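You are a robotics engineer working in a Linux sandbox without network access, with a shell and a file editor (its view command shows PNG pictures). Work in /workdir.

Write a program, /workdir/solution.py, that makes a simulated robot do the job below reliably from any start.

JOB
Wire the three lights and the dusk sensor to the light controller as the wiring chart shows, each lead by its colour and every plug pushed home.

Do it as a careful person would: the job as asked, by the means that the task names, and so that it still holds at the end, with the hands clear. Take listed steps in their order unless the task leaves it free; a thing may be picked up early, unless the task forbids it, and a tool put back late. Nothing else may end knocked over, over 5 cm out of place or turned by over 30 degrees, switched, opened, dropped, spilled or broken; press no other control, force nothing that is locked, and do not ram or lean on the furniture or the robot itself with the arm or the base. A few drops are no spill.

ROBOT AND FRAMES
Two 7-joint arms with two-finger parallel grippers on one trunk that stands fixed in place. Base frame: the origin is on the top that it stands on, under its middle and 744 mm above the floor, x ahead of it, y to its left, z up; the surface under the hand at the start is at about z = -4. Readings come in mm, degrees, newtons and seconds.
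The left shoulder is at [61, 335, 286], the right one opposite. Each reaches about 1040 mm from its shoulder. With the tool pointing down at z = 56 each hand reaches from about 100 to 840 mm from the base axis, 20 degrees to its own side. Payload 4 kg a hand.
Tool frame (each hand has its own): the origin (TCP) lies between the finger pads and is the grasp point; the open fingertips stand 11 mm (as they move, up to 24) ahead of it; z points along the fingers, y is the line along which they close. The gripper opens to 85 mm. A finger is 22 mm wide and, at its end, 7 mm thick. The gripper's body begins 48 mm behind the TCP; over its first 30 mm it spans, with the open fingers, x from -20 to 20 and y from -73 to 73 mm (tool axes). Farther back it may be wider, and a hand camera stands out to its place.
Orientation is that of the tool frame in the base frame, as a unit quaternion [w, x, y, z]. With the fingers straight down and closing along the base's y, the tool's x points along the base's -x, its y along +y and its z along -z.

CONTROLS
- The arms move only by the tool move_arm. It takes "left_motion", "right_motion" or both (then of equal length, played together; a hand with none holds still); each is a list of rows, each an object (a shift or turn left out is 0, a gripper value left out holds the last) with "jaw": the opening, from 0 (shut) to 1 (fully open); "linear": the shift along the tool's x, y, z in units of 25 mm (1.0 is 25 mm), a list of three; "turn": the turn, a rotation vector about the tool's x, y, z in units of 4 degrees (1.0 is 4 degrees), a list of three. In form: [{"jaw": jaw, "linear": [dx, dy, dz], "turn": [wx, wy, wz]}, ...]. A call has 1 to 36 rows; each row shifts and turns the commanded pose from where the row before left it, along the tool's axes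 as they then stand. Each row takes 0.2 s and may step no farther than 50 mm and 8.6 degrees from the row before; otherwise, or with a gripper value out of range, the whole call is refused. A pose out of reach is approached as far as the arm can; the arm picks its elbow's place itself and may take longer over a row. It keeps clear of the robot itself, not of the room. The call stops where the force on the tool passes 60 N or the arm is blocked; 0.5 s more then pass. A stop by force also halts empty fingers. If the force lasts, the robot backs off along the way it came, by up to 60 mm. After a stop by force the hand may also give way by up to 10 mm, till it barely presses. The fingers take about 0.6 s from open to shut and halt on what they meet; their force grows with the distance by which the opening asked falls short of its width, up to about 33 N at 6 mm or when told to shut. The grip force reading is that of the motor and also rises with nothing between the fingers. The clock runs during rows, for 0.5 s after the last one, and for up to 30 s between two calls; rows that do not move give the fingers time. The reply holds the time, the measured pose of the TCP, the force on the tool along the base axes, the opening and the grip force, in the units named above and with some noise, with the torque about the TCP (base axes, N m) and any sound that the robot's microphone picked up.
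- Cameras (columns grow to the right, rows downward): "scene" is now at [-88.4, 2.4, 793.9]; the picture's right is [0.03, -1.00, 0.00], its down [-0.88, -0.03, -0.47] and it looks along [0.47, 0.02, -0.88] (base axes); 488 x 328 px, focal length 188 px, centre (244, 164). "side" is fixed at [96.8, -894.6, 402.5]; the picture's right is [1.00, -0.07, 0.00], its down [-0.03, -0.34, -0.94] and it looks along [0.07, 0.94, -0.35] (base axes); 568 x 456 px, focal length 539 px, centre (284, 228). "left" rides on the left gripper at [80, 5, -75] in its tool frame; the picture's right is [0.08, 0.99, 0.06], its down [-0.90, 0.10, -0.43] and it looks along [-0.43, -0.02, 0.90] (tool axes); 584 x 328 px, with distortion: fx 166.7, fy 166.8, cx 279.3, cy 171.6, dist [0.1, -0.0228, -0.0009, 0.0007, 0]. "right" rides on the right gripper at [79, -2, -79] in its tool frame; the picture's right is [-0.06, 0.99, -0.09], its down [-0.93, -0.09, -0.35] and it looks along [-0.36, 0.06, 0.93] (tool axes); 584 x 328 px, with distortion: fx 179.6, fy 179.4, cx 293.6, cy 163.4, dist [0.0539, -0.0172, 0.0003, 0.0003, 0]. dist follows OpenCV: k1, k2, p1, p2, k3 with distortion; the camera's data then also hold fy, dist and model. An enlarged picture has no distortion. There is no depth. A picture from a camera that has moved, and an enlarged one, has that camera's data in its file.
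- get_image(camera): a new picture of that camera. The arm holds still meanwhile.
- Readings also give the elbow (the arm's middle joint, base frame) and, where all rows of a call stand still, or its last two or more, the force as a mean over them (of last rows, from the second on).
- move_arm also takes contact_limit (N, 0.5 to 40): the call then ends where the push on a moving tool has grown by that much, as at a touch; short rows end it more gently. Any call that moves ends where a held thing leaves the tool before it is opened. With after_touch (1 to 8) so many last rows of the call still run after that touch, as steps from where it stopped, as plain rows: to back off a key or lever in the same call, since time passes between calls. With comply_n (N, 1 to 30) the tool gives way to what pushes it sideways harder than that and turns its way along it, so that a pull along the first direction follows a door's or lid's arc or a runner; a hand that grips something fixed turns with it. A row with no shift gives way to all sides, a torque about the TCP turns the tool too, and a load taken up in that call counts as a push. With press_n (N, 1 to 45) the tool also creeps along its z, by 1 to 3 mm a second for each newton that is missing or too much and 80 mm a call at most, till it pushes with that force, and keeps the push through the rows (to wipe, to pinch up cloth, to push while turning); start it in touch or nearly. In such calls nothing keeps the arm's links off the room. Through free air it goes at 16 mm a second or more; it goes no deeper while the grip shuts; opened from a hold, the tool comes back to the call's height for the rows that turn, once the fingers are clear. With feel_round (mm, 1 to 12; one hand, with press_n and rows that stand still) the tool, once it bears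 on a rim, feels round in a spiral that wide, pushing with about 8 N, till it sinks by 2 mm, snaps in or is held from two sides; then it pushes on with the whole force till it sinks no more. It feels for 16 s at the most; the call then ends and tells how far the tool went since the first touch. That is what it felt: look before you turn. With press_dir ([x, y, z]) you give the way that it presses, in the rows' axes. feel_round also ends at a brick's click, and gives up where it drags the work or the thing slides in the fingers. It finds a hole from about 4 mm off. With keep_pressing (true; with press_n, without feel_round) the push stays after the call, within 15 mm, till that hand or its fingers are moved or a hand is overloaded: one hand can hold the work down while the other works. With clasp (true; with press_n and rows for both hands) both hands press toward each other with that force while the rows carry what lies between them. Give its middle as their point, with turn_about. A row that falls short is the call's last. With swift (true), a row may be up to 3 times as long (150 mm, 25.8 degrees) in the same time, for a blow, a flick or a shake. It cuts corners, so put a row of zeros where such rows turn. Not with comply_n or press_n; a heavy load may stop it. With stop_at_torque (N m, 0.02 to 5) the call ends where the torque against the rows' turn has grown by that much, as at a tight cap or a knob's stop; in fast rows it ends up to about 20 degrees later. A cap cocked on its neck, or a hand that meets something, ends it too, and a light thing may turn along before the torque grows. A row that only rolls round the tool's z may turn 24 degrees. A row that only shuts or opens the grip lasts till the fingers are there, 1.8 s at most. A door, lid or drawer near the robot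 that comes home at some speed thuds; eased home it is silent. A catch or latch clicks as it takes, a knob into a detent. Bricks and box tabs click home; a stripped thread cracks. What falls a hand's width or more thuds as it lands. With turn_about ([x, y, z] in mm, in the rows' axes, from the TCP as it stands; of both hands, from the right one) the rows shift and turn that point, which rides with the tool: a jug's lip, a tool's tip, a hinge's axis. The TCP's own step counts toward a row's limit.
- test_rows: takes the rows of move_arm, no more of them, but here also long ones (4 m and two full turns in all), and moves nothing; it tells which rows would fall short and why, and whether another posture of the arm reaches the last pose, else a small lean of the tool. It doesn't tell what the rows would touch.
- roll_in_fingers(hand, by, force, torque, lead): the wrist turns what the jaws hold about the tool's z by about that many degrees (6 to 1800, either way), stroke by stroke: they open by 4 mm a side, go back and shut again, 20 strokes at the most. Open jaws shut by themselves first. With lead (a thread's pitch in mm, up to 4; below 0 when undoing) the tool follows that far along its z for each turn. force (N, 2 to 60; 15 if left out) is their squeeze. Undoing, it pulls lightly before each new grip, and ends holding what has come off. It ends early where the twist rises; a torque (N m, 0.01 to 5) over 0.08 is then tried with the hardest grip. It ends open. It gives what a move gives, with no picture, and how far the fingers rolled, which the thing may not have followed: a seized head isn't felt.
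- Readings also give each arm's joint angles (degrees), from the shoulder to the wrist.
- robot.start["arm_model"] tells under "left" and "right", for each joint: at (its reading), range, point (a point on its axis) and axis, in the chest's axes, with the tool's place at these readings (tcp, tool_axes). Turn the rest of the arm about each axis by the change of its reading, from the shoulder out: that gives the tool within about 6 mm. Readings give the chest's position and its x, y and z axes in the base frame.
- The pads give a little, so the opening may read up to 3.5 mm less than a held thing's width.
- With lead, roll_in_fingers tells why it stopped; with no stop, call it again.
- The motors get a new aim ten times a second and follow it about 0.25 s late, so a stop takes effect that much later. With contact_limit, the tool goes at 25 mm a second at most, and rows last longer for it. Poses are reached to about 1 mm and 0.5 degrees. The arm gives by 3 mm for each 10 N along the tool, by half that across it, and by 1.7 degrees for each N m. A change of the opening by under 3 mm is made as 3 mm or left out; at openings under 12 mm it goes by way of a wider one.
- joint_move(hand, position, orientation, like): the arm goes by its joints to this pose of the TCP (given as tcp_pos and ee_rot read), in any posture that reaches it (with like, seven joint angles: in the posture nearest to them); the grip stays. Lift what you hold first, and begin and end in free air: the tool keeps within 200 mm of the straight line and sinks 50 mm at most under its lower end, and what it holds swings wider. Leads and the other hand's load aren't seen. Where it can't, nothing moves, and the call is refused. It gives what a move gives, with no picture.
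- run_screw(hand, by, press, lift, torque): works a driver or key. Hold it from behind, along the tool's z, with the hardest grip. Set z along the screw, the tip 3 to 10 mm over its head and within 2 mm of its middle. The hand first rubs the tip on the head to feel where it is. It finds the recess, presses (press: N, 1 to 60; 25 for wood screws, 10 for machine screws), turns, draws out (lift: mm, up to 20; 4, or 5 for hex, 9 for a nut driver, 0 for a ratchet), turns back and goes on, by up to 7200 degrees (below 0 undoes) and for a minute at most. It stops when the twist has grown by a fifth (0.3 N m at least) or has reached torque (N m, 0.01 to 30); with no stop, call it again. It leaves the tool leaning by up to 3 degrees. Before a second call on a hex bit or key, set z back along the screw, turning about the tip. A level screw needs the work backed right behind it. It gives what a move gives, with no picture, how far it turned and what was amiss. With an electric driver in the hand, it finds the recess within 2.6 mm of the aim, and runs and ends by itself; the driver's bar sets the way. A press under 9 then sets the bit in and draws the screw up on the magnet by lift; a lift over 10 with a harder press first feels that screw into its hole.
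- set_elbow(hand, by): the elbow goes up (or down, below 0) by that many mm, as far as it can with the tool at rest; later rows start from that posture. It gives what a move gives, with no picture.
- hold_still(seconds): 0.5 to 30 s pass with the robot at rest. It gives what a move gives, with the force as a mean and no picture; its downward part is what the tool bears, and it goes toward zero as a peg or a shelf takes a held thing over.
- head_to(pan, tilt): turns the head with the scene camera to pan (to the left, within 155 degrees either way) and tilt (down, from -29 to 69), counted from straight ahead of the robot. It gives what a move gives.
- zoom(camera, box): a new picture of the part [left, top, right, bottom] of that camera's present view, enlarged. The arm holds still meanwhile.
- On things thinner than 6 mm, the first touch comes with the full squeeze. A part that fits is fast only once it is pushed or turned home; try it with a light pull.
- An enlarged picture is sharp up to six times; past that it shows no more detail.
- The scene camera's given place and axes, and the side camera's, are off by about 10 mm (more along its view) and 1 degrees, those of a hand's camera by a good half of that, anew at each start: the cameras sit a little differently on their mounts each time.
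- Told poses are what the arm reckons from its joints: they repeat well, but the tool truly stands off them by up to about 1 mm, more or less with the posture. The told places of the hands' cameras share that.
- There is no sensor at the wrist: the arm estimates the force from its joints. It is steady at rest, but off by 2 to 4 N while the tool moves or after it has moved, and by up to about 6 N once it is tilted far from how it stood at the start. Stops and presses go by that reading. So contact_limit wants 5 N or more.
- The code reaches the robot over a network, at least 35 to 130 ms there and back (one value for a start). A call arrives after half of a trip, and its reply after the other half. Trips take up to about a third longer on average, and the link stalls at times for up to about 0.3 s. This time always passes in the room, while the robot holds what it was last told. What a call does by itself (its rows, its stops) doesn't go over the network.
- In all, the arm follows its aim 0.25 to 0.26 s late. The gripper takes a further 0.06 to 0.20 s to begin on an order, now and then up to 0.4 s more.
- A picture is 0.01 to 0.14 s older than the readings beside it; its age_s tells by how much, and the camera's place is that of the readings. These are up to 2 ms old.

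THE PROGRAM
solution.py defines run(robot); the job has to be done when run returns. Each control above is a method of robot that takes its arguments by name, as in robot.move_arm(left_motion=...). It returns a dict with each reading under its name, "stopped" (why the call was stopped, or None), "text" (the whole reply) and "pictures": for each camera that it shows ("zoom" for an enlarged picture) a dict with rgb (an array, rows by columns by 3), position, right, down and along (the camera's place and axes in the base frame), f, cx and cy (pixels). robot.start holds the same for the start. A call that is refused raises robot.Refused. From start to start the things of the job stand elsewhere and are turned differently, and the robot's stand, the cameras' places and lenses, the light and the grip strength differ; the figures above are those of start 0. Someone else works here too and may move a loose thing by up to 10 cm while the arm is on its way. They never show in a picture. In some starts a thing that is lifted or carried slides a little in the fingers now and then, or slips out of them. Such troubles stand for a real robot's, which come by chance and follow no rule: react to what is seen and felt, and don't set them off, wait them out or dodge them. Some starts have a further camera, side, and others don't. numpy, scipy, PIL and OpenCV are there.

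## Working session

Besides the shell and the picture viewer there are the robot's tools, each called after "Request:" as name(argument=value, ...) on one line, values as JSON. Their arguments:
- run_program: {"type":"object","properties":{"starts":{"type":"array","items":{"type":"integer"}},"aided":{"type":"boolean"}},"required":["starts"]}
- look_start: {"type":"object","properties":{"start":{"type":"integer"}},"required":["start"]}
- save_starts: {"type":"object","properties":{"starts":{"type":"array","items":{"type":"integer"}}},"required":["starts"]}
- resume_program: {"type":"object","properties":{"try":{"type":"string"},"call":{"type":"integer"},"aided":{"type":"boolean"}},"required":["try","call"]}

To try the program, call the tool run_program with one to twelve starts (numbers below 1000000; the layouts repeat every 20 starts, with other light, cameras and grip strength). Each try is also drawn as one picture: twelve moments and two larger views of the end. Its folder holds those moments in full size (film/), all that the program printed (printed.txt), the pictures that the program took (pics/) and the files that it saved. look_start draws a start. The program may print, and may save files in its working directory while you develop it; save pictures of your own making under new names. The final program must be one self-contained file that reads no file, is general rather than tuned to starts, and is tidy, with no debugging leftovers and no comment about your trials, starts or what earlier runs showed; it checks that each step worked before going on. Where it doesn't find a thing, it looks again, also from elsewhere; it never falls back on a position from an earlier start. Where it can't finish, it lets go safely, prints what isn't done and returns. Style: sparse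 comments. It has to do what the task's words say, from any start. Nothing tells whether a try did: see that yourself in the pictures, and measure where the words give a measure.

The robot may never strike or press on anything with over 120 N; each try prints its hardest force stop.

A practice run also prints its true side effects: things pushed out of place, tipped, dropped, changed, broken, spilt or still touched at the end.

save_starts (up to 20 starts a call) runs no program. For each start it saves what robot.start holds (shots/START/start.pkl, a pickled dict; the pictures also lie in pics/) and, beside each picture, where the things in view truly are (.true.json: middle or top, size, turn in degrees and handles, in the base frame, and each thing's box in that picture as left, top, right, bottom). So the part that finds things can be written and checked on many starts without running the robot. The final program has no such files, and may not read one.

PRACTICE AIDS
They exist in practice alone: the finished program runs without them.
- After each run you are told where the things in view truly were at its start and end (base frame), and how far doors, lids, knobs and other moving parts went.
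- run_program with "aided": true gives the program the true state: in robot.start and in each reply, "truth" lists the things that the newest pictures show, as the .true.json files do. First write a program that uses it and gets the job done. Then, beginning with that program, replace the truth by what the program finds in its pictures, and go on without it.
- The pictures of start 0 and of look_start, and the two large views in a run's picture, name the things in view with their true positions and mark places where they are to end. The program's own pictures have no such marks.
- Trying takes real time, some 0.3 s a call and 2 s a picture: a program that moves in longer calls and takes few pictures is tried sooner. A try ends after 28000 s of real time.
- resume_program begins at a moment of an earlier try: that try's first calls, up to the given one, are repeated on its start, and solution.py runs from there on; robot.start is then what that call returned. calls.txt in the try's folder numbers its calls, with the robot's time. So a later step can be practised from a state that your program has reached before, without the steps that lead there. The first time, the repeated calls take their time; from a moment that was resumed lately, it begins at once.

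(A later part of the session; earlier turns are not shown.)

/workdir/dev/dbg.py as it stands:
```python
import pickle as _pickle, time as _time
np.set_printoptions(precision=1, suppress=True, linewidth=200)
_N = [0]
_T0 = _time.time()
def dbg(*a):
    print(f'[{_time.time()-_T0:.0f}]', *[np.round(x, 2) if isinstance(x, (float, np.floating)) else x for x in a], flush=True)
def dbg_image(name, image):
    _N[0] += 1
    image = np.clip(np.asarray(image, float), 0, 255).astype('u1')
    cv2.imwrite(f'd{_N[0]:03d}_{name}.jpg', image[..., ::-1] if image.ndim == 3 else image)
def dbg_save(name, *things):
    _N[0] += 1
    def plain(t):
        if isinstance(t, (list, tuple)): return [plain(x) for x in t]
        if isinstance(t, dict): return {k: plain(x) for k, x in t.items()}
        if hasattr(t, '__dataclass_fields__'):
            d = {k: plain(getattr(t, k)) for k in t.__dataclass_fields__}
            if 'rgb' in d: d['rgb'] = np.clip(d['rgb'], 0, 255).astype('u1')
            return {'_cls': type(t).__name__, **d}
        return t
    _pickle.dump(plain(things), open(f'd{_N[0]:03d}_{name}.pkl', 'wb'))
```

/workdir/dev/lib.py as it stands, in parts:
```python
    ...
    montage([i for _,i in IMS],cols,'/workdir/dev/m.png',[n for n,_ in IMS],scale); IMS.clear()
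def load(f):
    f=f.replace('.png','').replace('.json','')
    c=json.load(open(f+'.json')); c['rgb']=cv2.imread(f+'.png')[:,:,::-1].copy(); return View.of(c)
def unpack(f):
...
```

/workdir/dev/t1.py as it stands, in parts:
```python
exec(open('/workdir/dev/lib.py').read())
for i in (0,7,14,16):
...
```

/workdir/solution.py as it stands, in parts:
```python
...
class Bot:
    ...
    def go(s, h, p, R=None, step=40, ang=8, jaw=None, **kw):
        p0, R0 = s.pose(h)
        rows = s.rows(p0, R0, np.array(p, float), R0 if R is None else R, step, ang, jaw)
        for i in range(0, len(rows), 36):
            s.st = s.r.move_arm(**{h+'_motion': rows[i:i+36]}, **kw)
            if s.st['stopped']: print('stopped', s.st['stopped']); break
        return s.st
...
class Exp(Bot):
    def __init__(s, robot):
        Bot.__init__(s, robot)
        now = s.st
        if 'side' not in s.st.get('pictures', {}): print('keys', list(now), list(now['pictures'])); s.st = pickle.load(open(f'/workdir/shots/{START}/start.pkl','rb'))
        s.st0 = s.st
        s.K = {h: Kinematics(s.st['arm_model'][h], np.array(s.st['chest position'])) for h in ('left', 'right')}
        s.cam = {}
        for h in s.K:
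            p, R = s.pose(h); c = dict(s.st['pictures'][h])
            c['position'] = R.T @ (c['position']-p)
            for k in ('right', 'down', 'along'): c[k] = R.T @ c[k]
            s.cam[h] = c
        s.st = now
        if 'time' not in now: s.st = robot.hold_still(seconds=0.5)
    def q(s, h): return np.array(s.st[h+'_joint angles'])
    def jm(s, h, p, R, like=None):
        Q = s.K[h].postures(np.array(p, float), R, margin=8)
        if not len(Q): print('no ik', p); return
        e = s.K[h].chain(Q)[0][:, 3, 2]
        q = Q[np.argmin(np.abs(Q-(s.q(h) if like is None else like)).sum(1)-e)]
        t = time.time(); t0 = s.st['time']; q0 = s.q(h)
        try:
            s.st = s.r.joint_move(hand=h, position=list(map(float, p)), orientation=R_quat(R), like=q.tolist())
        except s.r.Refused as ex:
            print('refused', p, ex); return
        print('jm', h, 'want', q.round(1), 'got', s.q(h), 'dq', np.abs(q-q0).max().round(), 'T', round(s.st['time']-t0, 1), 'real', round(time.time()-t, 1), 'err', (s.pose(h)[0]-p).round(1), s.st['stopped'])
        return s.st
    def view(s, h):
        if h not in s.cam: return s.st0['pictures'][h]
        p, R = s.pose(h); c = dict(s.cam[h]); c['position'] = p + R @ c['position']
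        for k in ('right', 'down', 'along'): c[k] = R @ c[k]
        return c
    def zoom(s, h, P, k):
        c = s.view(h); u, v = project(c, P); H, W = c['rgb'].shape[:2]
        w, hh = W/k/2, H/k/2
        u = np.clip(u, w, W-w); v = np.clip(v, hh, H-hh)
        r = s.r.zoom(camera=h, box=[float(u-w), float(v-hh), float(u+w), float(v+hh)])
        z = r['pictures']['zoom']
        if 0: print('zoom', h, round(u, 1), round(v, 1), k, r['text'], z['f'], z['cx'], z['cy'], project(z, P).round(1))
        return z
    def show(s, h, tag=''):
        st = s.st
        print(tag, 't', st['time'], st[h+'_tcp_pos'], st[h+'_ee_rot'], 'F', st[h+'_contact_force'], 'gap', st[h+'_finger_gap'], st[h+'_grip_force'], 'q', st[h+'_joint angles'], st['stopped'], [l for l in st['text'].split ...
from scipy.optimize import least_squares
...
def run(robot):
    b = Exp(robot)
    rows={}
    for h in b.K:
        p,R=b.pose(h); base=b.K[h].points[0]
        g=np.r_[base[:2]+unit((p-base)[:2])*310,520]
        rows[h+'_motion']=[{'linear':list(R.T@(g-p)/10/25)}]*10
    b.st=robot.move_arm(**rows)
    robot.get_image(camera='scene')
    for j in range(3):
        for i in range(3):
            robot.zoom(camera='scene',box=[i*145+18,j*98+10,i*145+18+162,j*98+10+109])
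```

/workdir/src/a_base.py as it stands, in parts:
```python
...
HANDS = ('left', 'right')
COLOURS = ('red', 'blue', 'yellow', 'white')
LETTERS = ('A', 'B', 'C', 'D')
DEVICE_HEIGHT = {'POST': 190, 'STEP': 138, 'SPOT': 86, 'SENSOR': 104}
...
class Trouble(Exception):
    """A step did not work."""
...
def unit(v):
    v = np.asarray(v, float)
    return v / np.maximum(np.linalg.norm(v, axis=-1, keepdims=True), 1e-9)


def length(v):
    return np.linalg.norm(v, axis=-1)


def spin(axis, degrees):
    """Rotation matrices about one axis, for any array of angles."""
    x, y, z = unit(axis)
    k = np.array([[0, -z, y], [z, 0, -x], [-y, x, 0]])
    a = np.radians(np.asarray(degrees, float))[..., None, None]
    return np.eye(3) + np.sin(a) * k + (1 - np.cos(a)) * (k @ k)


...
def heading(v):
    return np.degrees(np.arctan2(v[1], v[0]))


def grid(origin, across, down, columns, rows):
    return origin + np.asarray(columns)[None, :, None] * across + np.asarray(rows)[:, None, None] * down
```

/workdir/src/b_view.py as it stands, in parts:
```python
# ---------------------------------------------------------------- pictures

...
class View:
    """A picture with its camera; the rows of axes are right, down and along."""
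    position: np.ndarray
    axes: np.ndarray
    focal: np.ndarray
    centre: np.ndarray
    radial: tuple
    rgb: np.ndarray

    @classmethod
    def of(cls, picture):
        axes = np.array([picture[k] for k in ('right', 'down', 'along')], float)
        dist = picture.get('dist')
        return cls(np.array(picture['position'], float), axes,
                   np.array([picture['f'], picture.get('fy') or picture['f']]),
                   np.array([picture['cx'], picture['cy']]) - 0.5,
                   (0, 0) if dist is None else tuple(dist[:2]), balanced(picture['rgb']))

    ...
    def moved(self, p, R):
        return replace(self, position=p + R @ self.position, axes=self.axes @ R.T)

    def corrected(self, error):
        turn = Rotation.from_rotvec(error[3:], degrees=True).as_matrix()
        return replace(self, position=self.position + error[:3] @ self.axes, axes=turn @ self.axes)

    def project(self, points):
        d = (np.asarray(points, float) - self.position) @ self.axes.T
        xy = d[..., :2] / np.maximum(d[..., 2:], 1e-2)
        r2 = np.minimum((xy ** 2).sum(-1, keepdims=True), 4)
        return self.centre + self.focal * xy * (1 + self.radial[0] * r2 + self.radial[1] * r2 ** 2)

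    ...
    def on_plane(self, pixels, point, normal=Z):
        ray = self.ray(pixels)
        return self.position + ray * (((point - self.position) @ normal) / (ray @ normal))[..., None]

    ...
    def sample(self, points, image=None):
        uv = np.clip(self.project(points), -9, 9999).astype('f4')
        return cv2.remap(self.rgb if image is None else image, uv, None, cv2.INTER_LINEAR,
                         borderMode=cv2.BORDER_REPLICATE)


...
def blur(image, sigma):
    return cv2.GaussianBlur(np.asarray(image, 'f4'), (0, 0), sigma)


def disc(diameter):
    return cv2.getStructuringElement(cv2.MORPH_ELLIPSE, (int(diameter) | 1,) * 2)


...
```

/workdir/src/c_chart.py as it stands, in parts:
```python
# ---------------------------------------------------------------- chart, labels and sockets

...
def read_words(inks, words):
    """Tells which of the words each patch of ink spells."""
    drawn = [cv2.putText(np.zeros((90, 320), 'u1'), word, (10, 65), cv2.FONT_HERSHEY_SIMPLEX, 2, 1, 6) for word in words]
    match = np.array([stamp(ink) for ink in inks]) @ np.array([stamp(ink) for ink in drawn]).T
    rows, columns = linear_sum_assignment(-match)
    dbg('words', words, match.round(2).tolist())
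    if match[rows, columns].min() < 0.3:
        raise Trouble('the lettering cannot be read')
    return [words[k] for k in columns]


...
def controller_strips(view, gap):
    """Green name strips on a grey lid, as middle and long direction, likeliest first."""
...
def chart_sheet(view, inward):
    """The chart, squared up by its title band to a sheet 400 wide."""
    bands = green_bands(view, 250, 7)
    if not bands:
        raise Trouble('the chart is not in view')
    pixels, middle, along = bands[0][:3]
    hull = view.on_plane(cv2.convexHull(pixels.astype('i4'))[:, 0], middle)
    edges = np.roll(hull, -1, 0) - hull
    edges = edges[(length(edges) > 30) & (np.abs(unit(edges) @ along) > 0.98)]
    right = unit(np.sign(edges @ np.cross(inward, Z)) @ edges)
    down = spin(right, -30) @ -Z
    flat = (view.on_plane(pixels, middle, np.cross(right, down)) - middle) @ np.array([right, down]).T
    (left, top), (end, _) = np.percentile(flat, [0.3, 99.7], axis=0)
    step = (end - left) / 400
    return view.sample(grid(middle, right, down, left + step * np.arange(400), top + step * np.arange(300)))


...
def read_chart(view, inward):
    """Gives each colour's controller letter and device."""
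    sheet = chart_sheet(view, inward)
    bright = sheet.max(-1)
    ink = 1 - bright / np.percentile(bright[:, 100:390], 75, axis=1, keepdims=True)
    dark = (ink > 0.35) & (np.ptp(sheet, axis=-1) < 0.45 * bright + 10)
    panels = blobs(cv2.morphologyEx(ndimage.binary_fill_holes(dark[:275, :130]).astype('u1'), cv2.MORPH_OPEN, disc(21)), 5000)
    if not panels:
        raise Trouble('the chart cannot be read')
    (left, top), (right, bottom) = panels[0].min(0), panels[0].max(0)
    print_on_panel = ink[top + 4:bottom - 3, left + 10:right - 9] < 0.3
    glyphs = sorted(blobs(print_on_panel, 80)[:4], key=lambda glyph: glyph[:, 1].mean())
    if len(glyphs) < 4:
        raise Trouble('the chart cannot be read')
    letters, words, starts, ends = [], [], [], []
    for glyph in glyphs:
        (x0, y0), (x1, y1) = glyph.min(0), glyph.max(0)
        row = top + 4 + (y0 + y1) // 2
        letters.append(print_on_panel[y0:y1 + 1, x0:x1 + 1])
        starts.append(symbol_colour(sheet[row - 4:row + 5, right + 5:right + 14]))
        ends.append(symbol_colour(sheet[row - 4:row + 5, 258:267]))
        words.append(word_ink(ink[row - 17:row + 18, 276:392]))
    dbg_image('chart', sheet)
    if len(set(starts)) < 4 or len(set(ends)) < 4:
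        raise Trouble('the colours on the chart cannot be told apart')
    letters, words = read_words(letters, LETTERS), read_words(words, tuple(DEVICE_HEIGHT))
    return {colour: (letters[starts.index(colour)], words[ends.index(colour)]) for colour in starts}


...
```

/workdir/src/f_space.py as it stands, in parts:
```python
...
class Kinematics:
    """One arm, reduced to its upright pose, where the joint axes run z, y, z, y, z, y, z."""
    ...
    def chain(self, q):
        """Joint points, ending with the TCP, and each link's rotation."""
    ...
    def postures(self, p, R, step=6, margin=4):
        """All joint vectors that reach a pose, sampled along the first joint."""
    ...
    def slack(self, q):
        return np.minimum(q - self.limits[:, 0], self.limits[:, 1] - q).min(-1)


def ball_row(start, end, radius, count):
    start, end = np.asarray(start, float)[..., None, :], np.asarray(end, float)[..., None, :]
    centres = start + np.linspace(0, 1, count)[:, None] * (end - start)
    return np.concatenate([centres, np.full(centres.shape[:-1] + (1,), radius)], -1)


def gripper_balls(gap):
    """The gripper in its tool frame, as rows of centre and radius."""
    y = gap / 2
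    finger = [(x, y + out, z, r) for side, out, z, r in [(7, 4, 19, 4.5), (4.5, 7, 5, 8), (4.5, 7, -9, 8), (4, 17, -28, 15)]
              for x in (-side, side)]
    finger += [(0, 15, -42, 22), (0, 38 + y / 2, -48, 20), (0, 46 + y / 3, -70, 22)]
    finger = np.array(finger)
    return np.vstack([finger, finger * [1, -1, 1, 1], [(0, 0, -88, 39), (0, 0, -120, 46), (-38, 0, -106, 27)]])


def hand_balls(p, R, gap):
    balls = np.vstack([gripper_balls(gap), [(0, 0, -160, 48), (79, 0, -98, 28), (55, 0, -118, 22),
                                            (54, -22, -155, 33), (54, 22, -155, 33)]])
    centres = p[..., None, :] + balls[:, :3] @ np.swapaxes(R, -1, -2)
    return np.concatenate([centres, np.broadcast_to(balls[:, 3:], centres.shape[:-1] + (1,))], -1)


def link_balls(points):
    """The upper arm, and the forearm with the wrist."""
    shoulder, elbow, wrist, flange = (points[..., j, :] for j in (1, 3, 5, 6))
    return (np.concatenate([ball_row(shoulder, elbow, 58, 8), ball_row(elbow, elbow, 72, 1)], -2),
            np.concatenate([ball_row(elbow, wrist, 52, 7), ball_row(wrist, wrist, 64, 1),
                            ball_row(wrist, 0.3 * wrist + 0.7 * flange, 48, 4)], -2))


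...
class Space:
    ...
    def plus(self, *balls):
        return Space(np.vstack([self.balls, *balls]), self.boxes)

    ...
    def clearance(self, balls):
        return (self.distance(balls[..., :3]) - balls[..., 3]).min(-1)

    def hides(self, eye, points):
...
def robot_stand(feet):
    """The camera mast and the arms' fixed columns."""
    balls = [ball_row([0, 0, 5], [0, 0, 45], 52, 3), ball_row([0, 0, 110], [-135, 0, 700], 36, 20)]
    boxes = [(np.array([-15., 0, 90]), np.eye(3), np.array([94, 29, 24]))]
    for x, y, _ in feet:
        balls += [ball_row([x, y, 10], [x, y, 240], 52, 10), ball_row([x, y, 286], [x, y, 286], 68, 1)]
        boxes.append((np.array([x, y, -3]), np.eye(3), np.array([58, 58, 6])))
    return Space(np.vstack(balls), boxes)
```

View /workdir/dev/m.png

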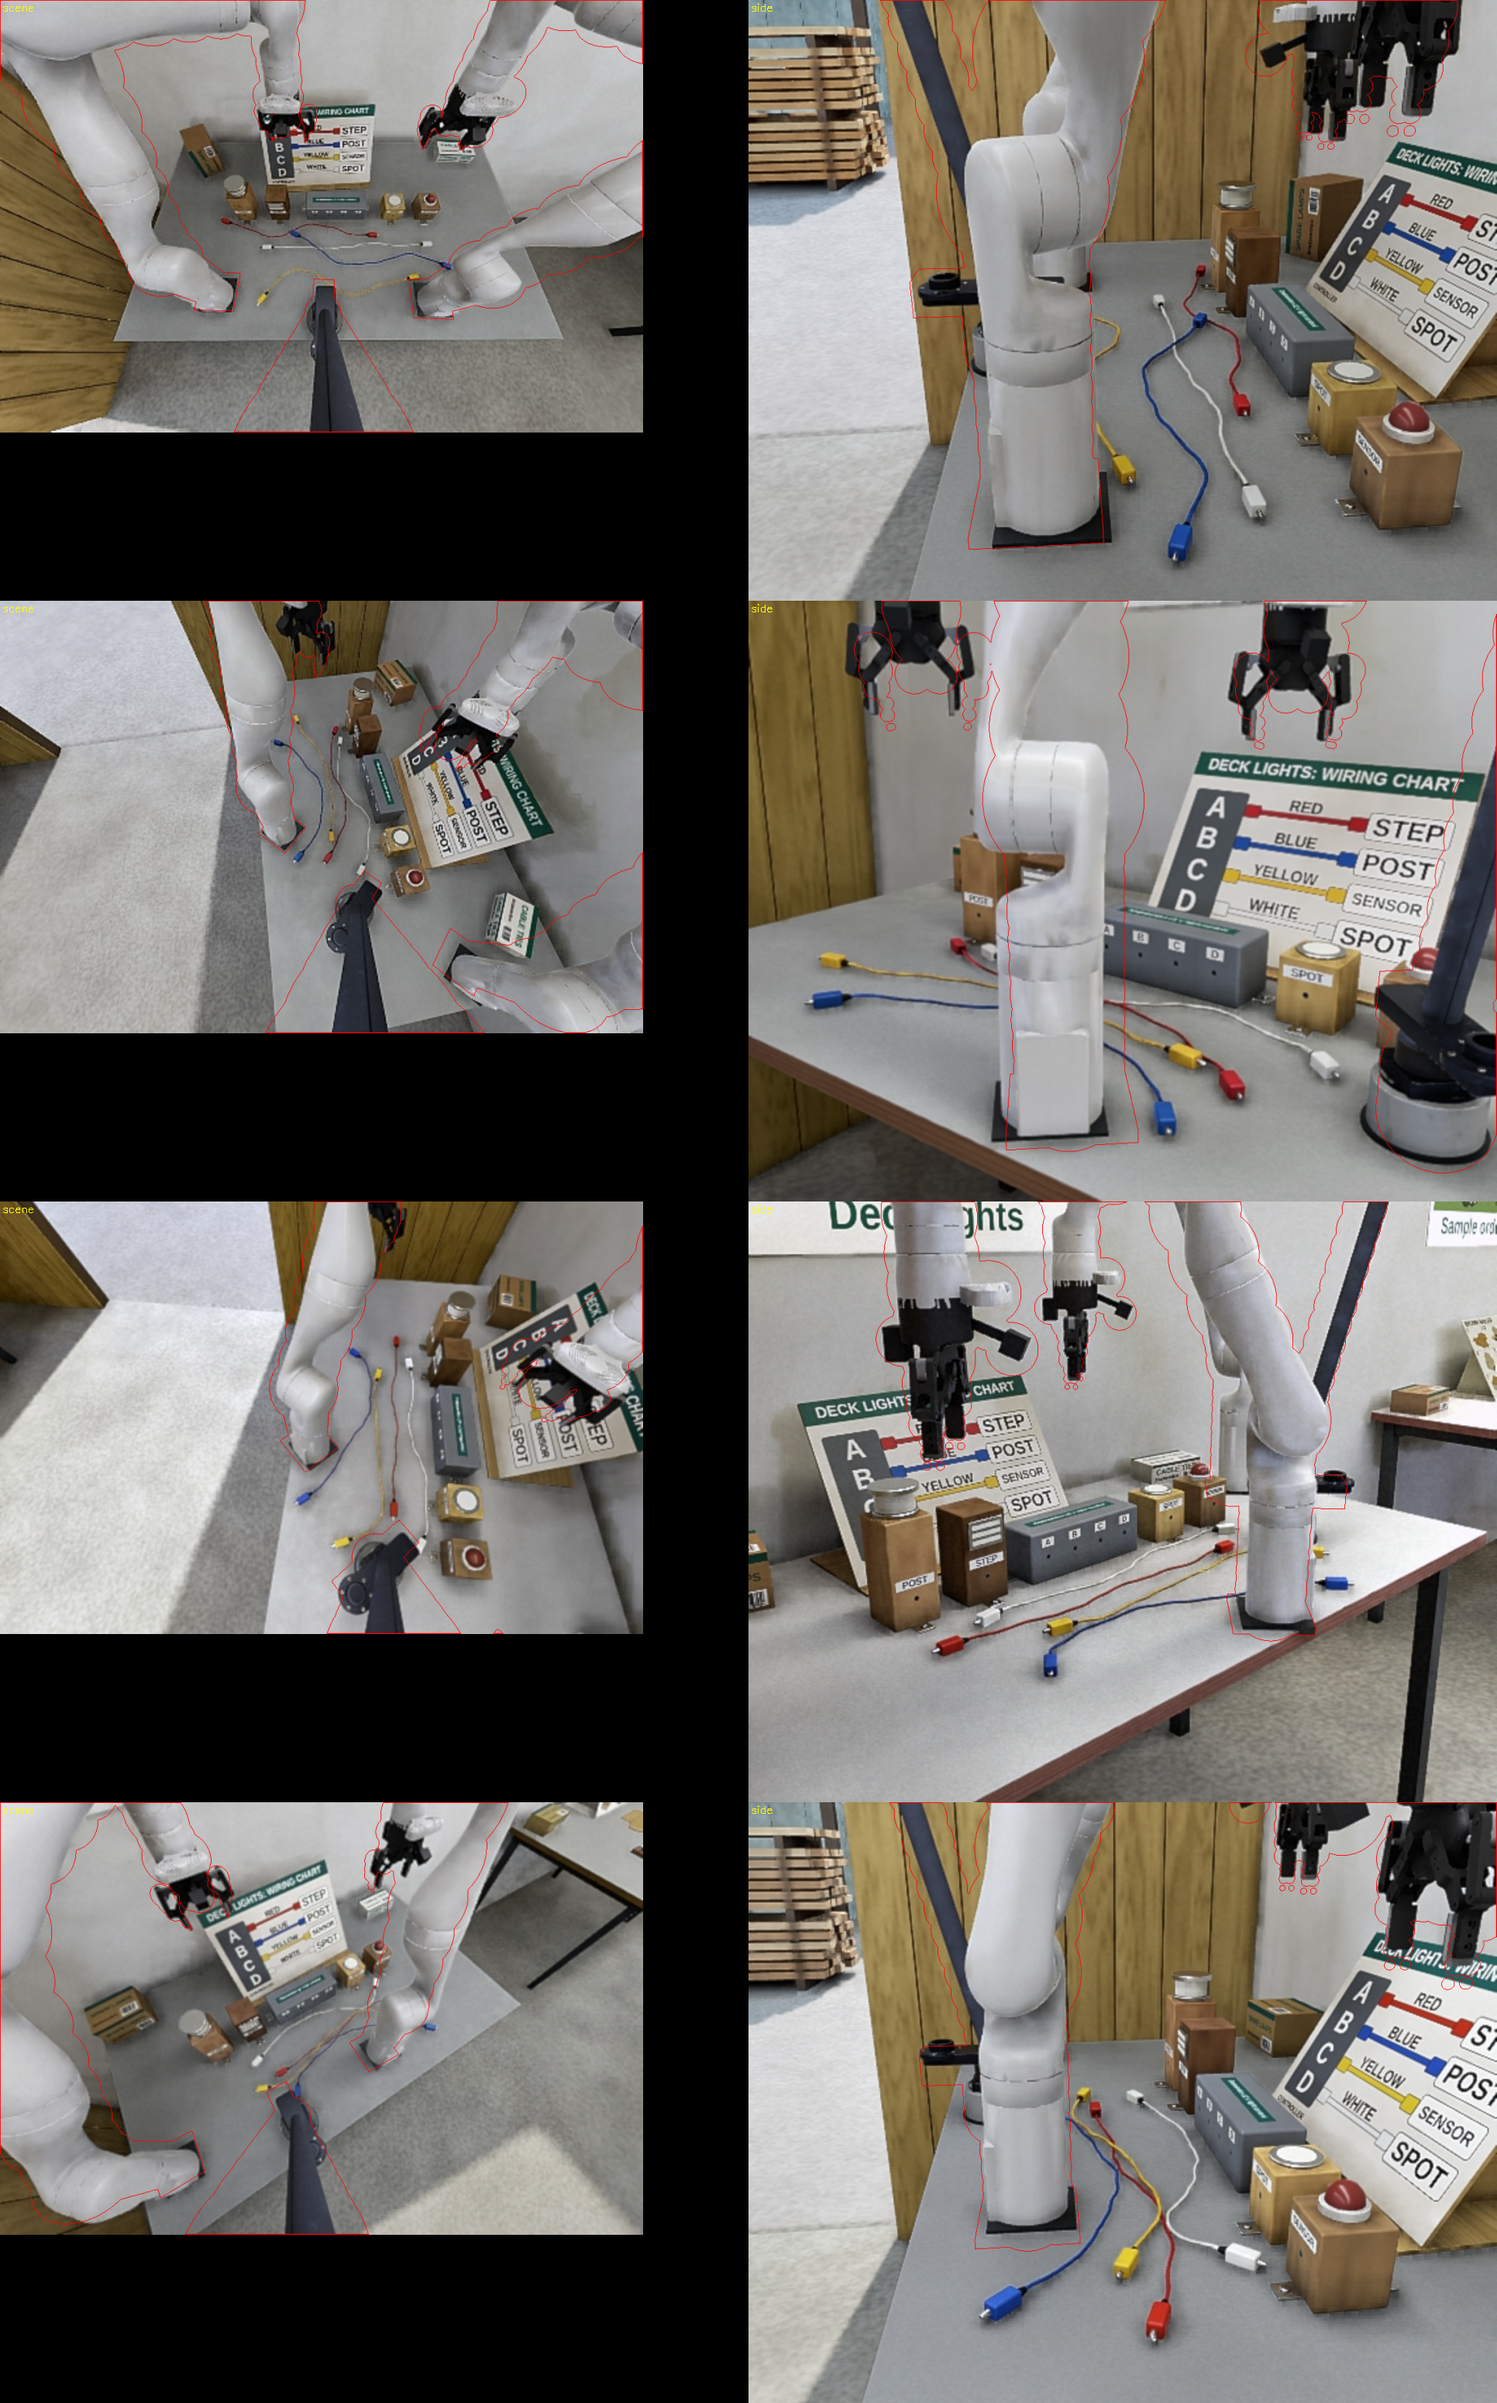

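```bash
cd /workdir && python3 - <<'EOF'
s=open('src/f_space.py').read()
s=s.replace("""    finger = [(x, y + out, z, r) for side, out, z, r in [(7, 4, 19, 4.5), (4.5, 7, 5, 8), (4.5, 7, -9, 8), (4, 17, -28, 15)]
              for x in (-side, side)]
    finger += [(0, 15, -42, 22), (0, 38 + y / 2, -48, 20), (0, 46 + y / 3, -70, 22)]
    finger = np.array(finger)
""","""    pad = [(7, 4, 4.5, 4.5), (4.5, 7, 18, 8), (4.5, 7, 32, 8), (4, 17, 51, 15)]
    finger = np.array([(x, y + out, finger_reach(gap) - back, r) for side, out, back, r in pad for x in (-side, side)]
                      + [(0, 15, -42, 22), (0, 38 + y / 2, -48, 20), (0, 46 + y / 3, -70, 22)])
""")
s=s.replace("def gripper_balls(gap):","def finger_reach(gap):\n    return 24 - 13 * (gap / 85) ** 2\n\n\ndef gripper_balls(gap):")
s=s.replace("[0, 0, 45], 52, 3), ball_row([0, 0, 110], [-135, 0, 700], 36, 20)","[0, 0, 40], 56, 3), ball_row([0, 0, 110], [-135, 0, 700], 28, 24)")
open('src/f_space.py','w').write(s)
s=open('src/c_chart.py').read().replace('chart, labels and sockets','the chart')
open('src/c_chart.py','w').write(s)
EOF
cat > src/d_sockets.py <<'EOF'
# ---------------------------------------------------------------- sockets

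@dataclass
class Frame:
    """A level frame whose axes run inward, to the left and up."""
    origin: np.ndarray
    inward: np.ndarray

    @property
    def left(self):
        return np.cross(Z, self.inward)

    @property
    def axes(self):
        return np.array([self.inward, self.left, Z])

    def at(self, inward=0, left=0, up=0):
        return self.origin + np.stack(np.broadcast_arrays(inward, left, up), -1) @ self.axes

    def local(self, points):
        return (points - self.origin) @ self.axes.T

    def box(self, *spans):
        return self.at(*np.mean(spans, 1)), self.axes, np.ptp(spans, axis=1) / 2

    def corners(self, *spans):
        return self.at(*np.array(list(itertools.product(*spans))).T)


@dataclass
class Sighting:
    """A socket's hole and the two ends of its label, in the pixels of one view."""
    name: str
    view: View
    hole: np.ndarray
    label: np.ndarray


def find_holes(front, scale):
    """Round black spots in a squared-up picture of the fronts."""
    light = np.log(front.max(-1) + 12)
    spot = blur(light, 3.5 * scale) - blur(light, 1.2 * scale)
    rows, columns = np.mgrid[-7 * scale:7 * scale + 1, -7 * scale:7 * scale + 1]
    radius = np.hypot(rows, columns) / scale
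    holes = []
    for row, column in np.argwhere((spot == ndimage.maximum_filter(spot, 8 * scale)) & (spot > 0.2)):
        patch = np.exp(cv2.getRectSubPix(light, radius.shape, (float(column), float(row))))
        core, ring = np.median(patch[radius < 1.5]), np.percentile(patch[(radius > 4.8) & (radius < 7)], [3, 50, 97])
        dark = (patch < (core + ring[1]) / 2) & (radius < 4.8)
        size = np.sqrt(dark.sum() / np.pi) / scale
        if 2.2 < size < 3.9 and radius[dark].max() < size + 0.9 and ring[2] - ring[0] < 0.7 * (ring[1] - core):
            holes.append(np.array([column + columns[dark].mean(), row + rows[dark].mean()]))
    return holes


def find_label(front, hole, scale):
    """The ink and the two ends of the white label over a hole, or None."""
    pale = blur(front.min(-1), 0.7)
    column, row = hole.astype(int)
    near = np.s_[max(row - 30 * scale, 0):max(row - 12 * scale, 1), max(column - 8 * scale, 0):column + 8 * scale]
    paper, paint = np.percentile(pale[near], 85), pale[max(row - 7 * scale, 0), column]
    if paper < 1.3 * paint:
        return None
    white = ndimage.binary_fill_holes(cv2.morphologyEx((pale > (paper + paint) / 2).astype('u1'), cv2.MORPH_CLOSE, disc(3)))
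    patches = ndimage.label(cv2.morphologyEx(white.astype('u1'), cv2.MORPH_OPEN, np.ones((6 * scale + 1,) * 2)))[0]
    if not patches[near].any():
        return None
    label = patches == np.bincount(patches[near].ravel())[1:].argmax() + 1
    pixels = np.argwhere(label)[:, ::-1]
    wide, tall = np.ptp(pixels, axis=0) / scale
    if not (14 < wide < 85 and 9 < tall < 26 and abs(pixels[:, 0].mean() - column) < 2 * scale):
        return None
    ink = ndimage.binary_erosion(label, iterations=scale) & (pale < 0.55 * paper)
    along = np.linalg.eigh(np.cov(pixels.T))[1][:, 1]
    return ink, pixels.mean(0) + np.outer([-1, 1], along * np.sign(along[0])) * 20 * scale


def sight_sockets(view, front, reach, names):
    """The labelled sockets that lie about in the plane of a front."""
    scale = 4
    points = grid(front.origin, -front.left, -Z, np.arange(-reach, reach, 1 / scale), np.arange(-75, 45, 1 / scale))
    picture = view.sample(points)

    def to_view(pixels):
        return view.project(points[0, 0] - pixels @ np.array([front.left, Z]) / scale)

    found = [(hole, *label) for hole in find_holes(picture, scale) if (label := find_label(picture, hole, scale))]
    dbg_image('front', dbg_marks(picture, find_holes(picture, scale), [f[2] for f in found]))
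    if not 0 < len(found) <= len(names):
        return []
    words = read_words([ink for _, ink, _ in found], names)
    return [Sighting(word, view, to_view(hole), to_view(ends)) for word, (hole, _, ends) in zip(words, found) if word]


def adjust(sightings, bench):
    """Solves for the holes' places together with each camera's mounting error."""
    names = sorted({s.name for s in sightings})
    first = {s.name: s.view.on_plane(s.hole, bench.origin, bench.inward) for s in sightings}
    guess = np.concatenate([np.zeros(6 * len(CAMERAS)), *[first[name] for name in names]])
    doubt = np.concatenate([np.repeat([5, 0.6, 5, 0.6, 12, 1], 3), np.full(3 * len(names), 40)])

    def unpack(x):
        errors, holes = np.split(x, [6 * len(CAMERAS)])
        return dict(zip(CAMERAS, errors.reshape(-1, 6))), dict(zip(names, holes.reshape(-1, 3)))

    def misses(x):
        errors, holes = unpack(x)
        views = [s.view.corrected(errors[s.view.camera]) for s in sightings]
        return np.array([np.cross(v.ray(s.hole), holes[s.name] - v.position) for v, s in zip(views, sightings)])

    x = guess
    while True:
        x = least_squares(lambda x: np.append(misses(x) / 0.4, (x - guess) / doubt), x, loss='soft_l1', f_scale=3,
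                          x_scale=doubt, ftol=1e-4).x
        miss = length(misses(x))
        dbg('adjust', len(sightings), 'miss', miss.max(), miss.mean(), unpack(x)[0])
        if miss.max() < 2.5:
            return (*unpack(x), sightings)
        sightings = [s for k, s in enumerate(sightings) if k != miss.argmax()]


EOF
cat > src/g_arm.py <<'EOF'
# ---------------------------------------------------------------- moving and looking

def pose_between(start, end, share):
    turn = Rotation.from_matrix(start[1].T @ end[1]).as_rotvec()
    return start[0] + share * (end[0] - start[0]), start[1] @ Rotation.from_rotvec(share * turn).as_matrix()


def angle_between(R0, R1):
    return np.degrees(Rotation.from_matrix(R0.T @ R1).magnitude())


def joint_line(start, end):
    return np.linspace(start, end, 3 + int(np.abs(end - start).max() / 3))


class Rig:
    """The robot, its latest readings and what is known of the room."""

    def __init__(self, robot):
        self.robot, self.state = robot, robot.start
        self.errors = {camera: np.zeros(6) for camera in CAMERAS}
        self.head = View.of('scene', robot.start['pictures']['scene'])
        self.arms = {hand: Arm(self, hand) for hand in HANDS}
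        self.stand = robot_stand([arm.kin.points[0] for arm in self.arms.values()])
        self.room = self.stand
        self.table = -4.0
        self.heard = ''

    def call(self, control, **arguments):
        try:
            reply = getattr(self.robot, control)(**arguments)
        except self.robot.Refused as refusal:
            raise Trouble(f'{control} was refused: {refusal}') from None
        if 'left_tcp_pos' in reply:
            self.state = reply
        self.heard += ''.join(line for line in reply['text'].splitlines() if 'heard' in line)
        dbg_call(control, arguments, reply)
        return reply

    def space(self, *hands):
        """The room with the named arms standing in it."""
        return self.room.plus(*[self.arms[hand].balls() for hand in hands])

    def true(self, view):
        return view.corrected(self.errors[view.camera])

    def eye(self, camera):
        """The camera as it stands now, without a new picture."""
        return self.true(self.arms[camera].camera.moved(*self.arms[camera].pose) if camera in HANDS else self.head)

    def enlarge(self, camera, middle, times):
        size = self.eye(camera).size
        half = size / np.clip(times, 1.1, 6) / 2
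        middle = np.clip(middle, half, size - half)
        reply = self.call('zoom', camera=camera, box=np.append(middle - half, middle + half).round(2).tolist())
        return View.of(camera, reply['pictures']['zoom'])

    def look(self, camera, points):
        """A picture, with the camera's data as told, that is enlarged to just hold the points."""
        eye = self.eye(camera)
        pixels = eye.project(points)
        return self.enlarge(camera, (pixels.min(0) + pixels.max(0)) / 2, (eye.size / np.ptp(pixels, axis=0)).min())

    def tiles(self, camera, pixels, times):
        """Overlapping enlarged pictures that cover the pixels."""
        size = self.eye(camera).size
        step = 0.85 * size / times
        pixels = pixels[((pixels > 0) & (pixels < size)).all(1)]
        views = []
        while len(pixels):
            band = pixels[pixels[:, 1] <= pixels[:, 1].min() + step[1]]
            corner = band.min(0)
            views.append(self.enlarge(camera, corner + step / 2, times))
            pixels = pixels[(pixels > corner + step).any(1)]
        return views

    def turn_head(self, target):
        ray = unit(target - self.head.position)
        self.call('head_to', pan=float(heading(ray)), tilt=float(min(np.degrees(np.arcsin(-ray[2])), 68.5)))
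        self.head = View.of('scene', self.call('get_image', camera='scene')['pictures']['scene'])


class Arm:
    """Plans and makes one arm's moves."""

    def __init__(self, rig, hand):
        self.rig, self.hand = rig, hand
        self.other = HANDS[1 - HANDS.index(hand)]
        self.kin = Kinematics(rig.state['arm_model'][hand], np.array(rig.state['chest position']))
        self.aim = p, R = self.pose
        self.camera = View.of(hand, rig.state['pictures'][hand]).moved(-R.T @ p, R.T)

    def reading(self, name):
        return np.array(self.rig.state[f'{self.hand}_{name}'], float)

    @property
    def q(self):
        return self.reading('joint angles')

    @property
    def gap(self):
        return float(self.reading('finger_gap'))

    @property
    def force(self):
        return self.reading('contact_force')

    @property
    def pose(self):
        return self.reading('tcp_pos'), Rotation.from_quat(np.roll(self.reading('ee_rot'), -1)).as_matrix()

    def balls(self):
        return np.vstack([*link_balls(self.kin.chain(self.q)[0]), hand_balls(*self.pose, self.gap)])

    def blinds(self):
        """What may stand in the way of this hand's camera."""
        p, R = self.pose
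        fingers = gripper_balls(self.gap)
        return self.rig.space(self.other).plus(np.column_stack([p + fingers[:, :3] @ R.T, fingers[:, 3] + 4]),
                                               *link_balls(self.kin.chain(self.q)[0]))

    def link_clearance(self, q, space):
        upper, fore = link_balls(self.kin.chain(q)[0])
        links = np.concatenate([upper[..., 3:, :], fore], -2)
        return np.minimum(space.clearance(links), (links[..., 2] - links[..., 3]).min(-1) - 40)

    def hand_clearance(self, p, R, gap, space):
        balls = hand_balls(p, R, gap)
        bulky = balls[..., 3] > 10
        return np.minimum(space.clearance(balls), np.where(bulky, balls[..., 2] - balls[..., 3] - self.rig.table - 12, 99).min(-1))

    def free(self, q, space, margin=12):
        """Whether postures have room enough to be passed through at speed."""
        hand = hand_balls(*self.kin.pose(q), self.gap)
        upper = link_balls(self.kin.chain(q)[0])[0][..., None, :]
        folded = (length(upper[..., :3] - hand[..., None, :, :3]) - upper[..., 3] - hand[..., None, :, 3]).min((-2, -1))
        height = (hand[..., 2] - hand[..., 3]).min(-1) - self.rig.table - 50
        return np.min([space.clearance(hand), self.link_clearance(q, space), folded, height], 0) > margin

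    def strain(self, q):
        """How awkward postures are: near a limit, with a straight wrist, or with the elbow low."""
        elbow = self.kin.chain(q)[0][..., 3, 2]
        return 2 * np.maximum(20 - self.kin.slack(q), 0) + 2 * np.maximum(22 - np.abs(q[..., 5]), 0) + (710 - elbow) / 20

    def route(self, goal):
        """Postures from here to the goal whose straight joins are free."""
        space, start = self.rig.space(self.other), self.q

        def passable(a, b):
            line = joint_line(a, b)
            from_ends = np.minimum(np.abs(line - start).max(1), np.abs(line - goal).max(1))
            return self.free(line, space, np.minimum(2 * from_ends - 8, 12))[from_ends > 1].all()

        if passable(start, goal):
            return [goal]
        random = np.random.default_rng(0)
        vias = start + random.choice([0, 0.25, 0.5, 0.75, 1], (500, 1)) * (goal - start)
        vias[:, [1, 3]] *= random.uniform(0.2, 1, (500, 2))
        vias += random.normal(0, 1, vias.shape) * random.uniform(0, 50, (500, 1))
        vias = vias[self.kin.slack(vias) > 8]
        nodes = np.vstack([start, goal, vias[self.free(vias, space, 25) & (vias[:, 3] > 25)][:200]])
        cost = cdist(nodes, nodes, 'chebyshev') + 0.3 * cdist(nodes, nodes) + 20
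        sound = set()
        for _ in range(400):
            before = dijkstra(cost, indices=1, return_predecessors=True)[1]
            path = [0]
            while before[path[-1]] >= 0:
                path.append(before[path[-1]])
            if path[-1] != 1:
                break
            for a, b in zip(path, path[1:]):
                if (a, b) not in sound and not passable(nodes[a], nodes[b]):
                    cost[a, b] = cost[b, a] = np.inf
                    break
                sound.add((a, b))
            else:
                return list(nodes[path[1:]])
        raise Trouble(f'the {self.hand} arm finds no free way')

    def hops(self, start, end):
        """Splits a join into pieces whose tool path is nearly straight."""
        p = self.kin.pose(joint_line(start, end))[0]
        bow = length(p - np.linspace(p[0], p[-1], len(p))).max()
        if bow < 140 and p[:, 2].min() > min(p[0, 2], p[-1, 2]) - 30:
            return [end]
        return self.hops(start, (start + end) / 2) + self.hops((start + end) / 2, end)

    def hop(self, q, pose=None):
        p, R = pose or self.kin.pose(q)
        reply = self.rig.call('joint_move', hand=self.hand, position=p.tolist(), like=q.tolist(),
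                              orientation=np.roll(Rotation.from_matrix(R).as_quat(), 1).tolist())
        dbg_hop(self, q, p)
        self.aim = self.pose if reply['stopped'] else (p, R)
        if reply['stopped']:
            raise Trouble(f'the {self.hand} arm was stopped: {reply["stopped"]}')

    def travel(self, goal, pose=None):
        """Goes through free air to a posture."""
        if np.abs(goal - self.q).max() < 5 and pose is None:
            return
        stops = [self.q] + self.route(goal)
        hops = [q for a, b in zip(stops, stops[1:]) for q in self.hops(a, b)]
        for q in hops[:-1]:
            self.hop(q)
        self.hop(goal, pose)

    def park(self):
        """Folds the arm up over its own foot, out of the way and out of the head camera's view."""
        signs = self.kin.signs
        shapes = [(swing, -15 * np.cos(np.radians(twist)), twist, 60, roll, 95 * np.sign(np.cos(np.radians(roll))), 0)
                  for swing in range(-160, 161, 20) for twist in (-160, -120, -60, 0, 60, 120, 160) for roll in (-160, 0, 160)]
        q = np.array(shapes) * signs
        q[:, [1, 3, 5]] *= signs[3]
        q[:, 6] = np.clip(self.q[6], -120, 120)
        q = q[self.free(q, self.rig.space(self.other), 15)]
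        if not len(q):
            raise Trouble(f'the {self.hand} arm has no room to stand back')
        foot = self.kin.points[0]
        wanted = foot * [1, 1.35, 0] + [230, 0, 0]
        self.travel(q[np.argmin(np.abs(q - self.q).max(1) + length((self.kin.pose(q)[0] - wanted)[:, :2]) / 2)])

    def rows(self, rows, **options):
        reply = self.rig.call('move_arm', **{f'{self.hand}_motion': rows}, **options)
        if reply['stopped'] or 'press_n' in options:
            self.aim = self.pose
        return reply['stopped']

    def slide(self, p, R=None, step=20, **options):
        """Moves the tool in a straight line; tells why it stopped early, if it did."""
        start = self.aim
        end = self.aim = p, start[1] if R is None else R
        count = int(np.clip(np.ceil(max(length(p - start[0]) / step, angle_between(start[1], end[1]) / 6)), 1, 36))
        turn = Rotation.from_matrix(start[1].T @ end[1]).as_rotvec(degrees=True) / count / 4
        shift = (p - start[0]) / count / 25
        return self.rows([{'linear': (shift @ pose_between(start, end, k / count)[1]).tolist(), 'turn': turn.tolist()}
                          for k in range(count)], **options)

    def open_to(self, gap):
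        if abs(gap - self.gap) > 2:
            self.rows([{'jaw': float(gap / 85)}, {}])

    def view_from(self, target, wanted, allowed=lambda directions: True):
        """Brings the hand's camera near the wanted place, with the target in plain sight."""
        space, distance = self.rig.space(self.other), length(wanted - target)
        random = np.random.default_rng(0)
        places = wanted + random.normal(0, distance / 3, (150, 3)) * np.linspace(0, 1, 150)[:, None]
        places = places[allowed(unit(places - target)) & (length(places - target) > 130)]
        sight = unit([-0.14, 0, 1])
        in_tool = np.array([np.cross(Y, sight), Y, sight])
        options = []
        for place in sorted(places, key=lambda place: length(place - wanted)):
            if len(options) > 25:
                break
            ahead = unit(target - place)
            side = unit(np.cross(ahead, [0.01, 0, 1]))
            if space.hides(place, target - 45 * ahead + np.outer([-45, 0, 45], side)).any():
                continue
            turns = spin(ahead, np.arange(0, 360, 30)) @ np.array([np.cross(side, ahead), side, ahead]).T @ in_tool
            for R in turns:
                p = place - R @ self.camera.position
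                q = self.kin.postures(p, R, 10, 8) if self.hand_clearance(p, R, self.gap, space) > 15 else []
                if len(q) and len(q := q[self.free(q, space, 15)]):
                    cost = np.abs(q - self.q).max(1) / 2 + self.strain(q) + 250 * length(place - wanted) / distance
                    options.append((cost.min(), q[cost.argmin()]))
        for _, q in sorted(options, key=lambda option: option[0])[:3]:
            try:
                return self.travel(q)
            except Trouble as trouble:
                print(trouble)
        raise Trouble(f'the {self.hand} hand finds no place to look from')


EOF
python3 - <<'EOF'
s=open('/workdir/src/b_view.py').read()
s=s.replace('''    position: np.ndarray
    axes''','''    camera: str
    position: np.ndarray
    axes''').replace("def of(cls, picture):","def of(cls, camera, picture):").replace("return cls(np.array(picture['position']","return cls(camera, np.array(picture['position']")
open('/workdir/src/b_view.py','w').write(s)
s=open('/workdir/src/a_base.py').read()
s=s.replace("COLOURS =","CAMERAS = (*HANDS, 'scene')\nCOLOURS =")
open('/workdir/src/a_base.py','w').write(s)
s=open('/workdir/src/c_chart.py').read()
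s=s.replace('''    if match[rows, columns].min() < 0.3:
        raise Trouble('the lettering cannot be read')
    return [words[k] for k in columns]''','''    return [words[k] if match[row, k] > 0.3 else None for row, k in zip(rows, columns)]''')
s=s.replace("each patch of ink spells.","each patch of ink spells, or None.")
s=s.replace('''    if len(set(starts)) < 4 or len(set(ends)) < 4:
        raise Trouble('the colours on the chart cannot be told apart')
    letters, words = read_words(letters, LETTERS), read_words(words, tuple(DEVICE_HEIGHT))
''','''    letters, words = read_words(letters, LETTERS), read_words(words, DEVICES)
    if len(set(starts)) < 4 or len(set(ends)) < 4 or None in letters + words:
        raise Trouble('the chart cannot be read')
''')
open('/workdir/src/c_chart.py','w').write(s)
s=open('/workdir/src/a_base.py').read()
s=s.replace("HUES =","DEVICES = tuple(DEVICE_HEIGHT)\nHUES =")
open('/workdir/src/a_base.py','w').write(s)
s=open('/workdir/dev/lib.py').read()
s=s.replace("def load(f):","def load(f,cam='scene'):").replace("View.of(c)","View.of(cam,c)")
open('/workdir/dev/lib.py','w').write(s)
EOF
cat >> dev/dbg.py <<'EOF'
_CALLS = [0]
_SIM = [0.0]
_TRUTH = {}
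def dbg(*a):
    print(f'[{_CALLS[0]} {_SIM[0]:.0f}s]', *[np.round(x, 2) if isinstance(x, (float, np.floating)) else x for x in a], flush=True)
def dbg_call(control, arguments, reply):
    _CALLS[0] += 1
    _SIM[0] = reply.get('time', _SIM[0])
    if reply.get('truth'): _TRUTH['now'] = reply['truth']
    extra = [l for l in reply['text'].split('\n') if not l.startswith(('time', 'left_', 'right_', 'chest', 'head', 'left joints', 'right joints'))]
    if control not in ('zoom', 'get_image') and (extra or reply['stopped']): dbg('  >', control, reply['stopped'], extra)
def dbg_hop(arm, q, p):
    if np.abs(arm.q - q).max() > 8 or length(arm.pose[0] - p) > 2: dbg('  hop off', arm.hand, q, arm.q, arm.pose[0] - p)
def dbg_marks(image, points, lines=()):
    image = np.ascontiguousarray(np.clip(image, 0, 255).astype('u1'))
    for p in points: cv2.circle(image, tuple(np.round(p).astype(int).tolist()), 16, (255, 0, 255), 1)
    for l in lines: cv2.polylines(image, [np.round(l).astype('i4')], False, (0, 255, 0), 1)
    return image
def dbg_image(name, image):
    _N[0] += 1
    image = np.clip(np.asarray(image, float), 0, 255).astype('u1')
    cv2.imwrite(f'd{_CALLS[0]:04d}_{_N[0]:03d}_{name}.jpg', image[..., ::-1] if image.ndim == 3 else image)
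EOF
sed -i "s/f'd{_N\[0\]:03d}_{name}.pkl'/f'd{_CALLS[0]:04d}_{_N[0]:03d}_{name}.pkl'/" dev/dbg.py
cat > dev/build.py <<'EOF'
import glob, re, sys
final = 'final' in sys.argv
parts = [open(f).read().strip('\n') for f in sorted(glob.glob('/workdir/src/*.py'))]
text = '\n\n\n'.join(parts) + '\n'
if final:
    text = ''.join(l for l in text.splitlines(True) if not re.match(r'\s*dbg', l))
    assert 'dbg' not in text
else:
    text += '\n\n' + open('/workdir/dev/dbg.py').read()
    for extra in sys.argv[1:]: text += '\n' + open(extra).read()
compile(text, 'solution.py', 'exec')
open('/workdir/solution.py', 'w').write(text)
print(len(text.splitlines()), 'lines')
EOF
cat > dev/t2.py <<'EOF'
exec(open('/workdir/dev/lib.py').read())
for r in (101,107,114,116):
    for f in sorted(glob.glob(f'/workdir/runs/009_start{r}/pics/*zoom.png')):
        v=load(f)
        for m,a,l in controller_strips(v,5): print(r,f[-12:],m,round(heading(a)),round(l))
EOF
python3 dev/t2.py; for f in runs/004_start0/pics/*zoom.json; do echo $f $(cut -c1-50 $f); done
```

```text
101 004_zoom.png [364.7 217.   72. ] 83 107
101 007_zoom.png [361.  180.6  72. ] 84 178
107 004_zoom.png [934.2 399.6  72. ] 61 164
107 007_zoom.png [395.4 171.5  72. ] 49 180
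107 011_zoom.png [ 245.8 -375.2   72. ] 9 122
114 005_zoom.png [971.8 289.8  72. ] 35 161
114 007_zoom.png [398.1 122.1  72. ] 46 186
114 008_zoom.png [397.3 122.7  72. ] 46 186
114 011_zoom.png [ 253.3 -429.9   72. ] 39 105
116 004_zoom.png [ 608.3 -661.4   72. ] -87 129
116 006_zoom.png [ 350.6 -164.7   72. ] -87 115
116 007_zoom.png [ 352.8 -204.6   72. ] -87 164
runs/004_start0/pics/004_zoom.json {"position": [96.8, -894.6, 402.5], "right": [0.99
runs/004_start0/pics/006_zoom.json {"position": [96.8, -894.6, 402.5], "right": [0.99
runs/004_start0/pics/009_zoom.json {"position": [96.8, -894.6, 402.5], "right": [0.99
runs/004_start0/pics/012_zoom.json {"position": [96.8, -894.6, 402.5], "right": [0.99
runs/004_start0/pics/013_zoom.json {"position": [96.8, -894.6, 402.5], "right": [0.99
runs/004_start0/pics/019_zoom.json {"position": [203.3, -181.8, 191.7], "right": [0.0
runs/004_start0/pics/022_zoom.json {"position": [203.2, -62.3, 192.2], "right": [0.04
runs/004_start0/pics/026_zoom.json {"position": [187.3, 17.9, 167.2], "right": [0.026
runs/004_start0/pics/029_zoom.json {"position": [187.6, 98.2, 166.9], "right": [0.026
runs/004_start0/pics/033_zoom.json {"position": [187.3, 198.0, 167.2], "right": [0.02
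runs/004_start0/pics/036_zoom.json {"position": [187.4, 298.4, 167.1], "right": [0.02
```

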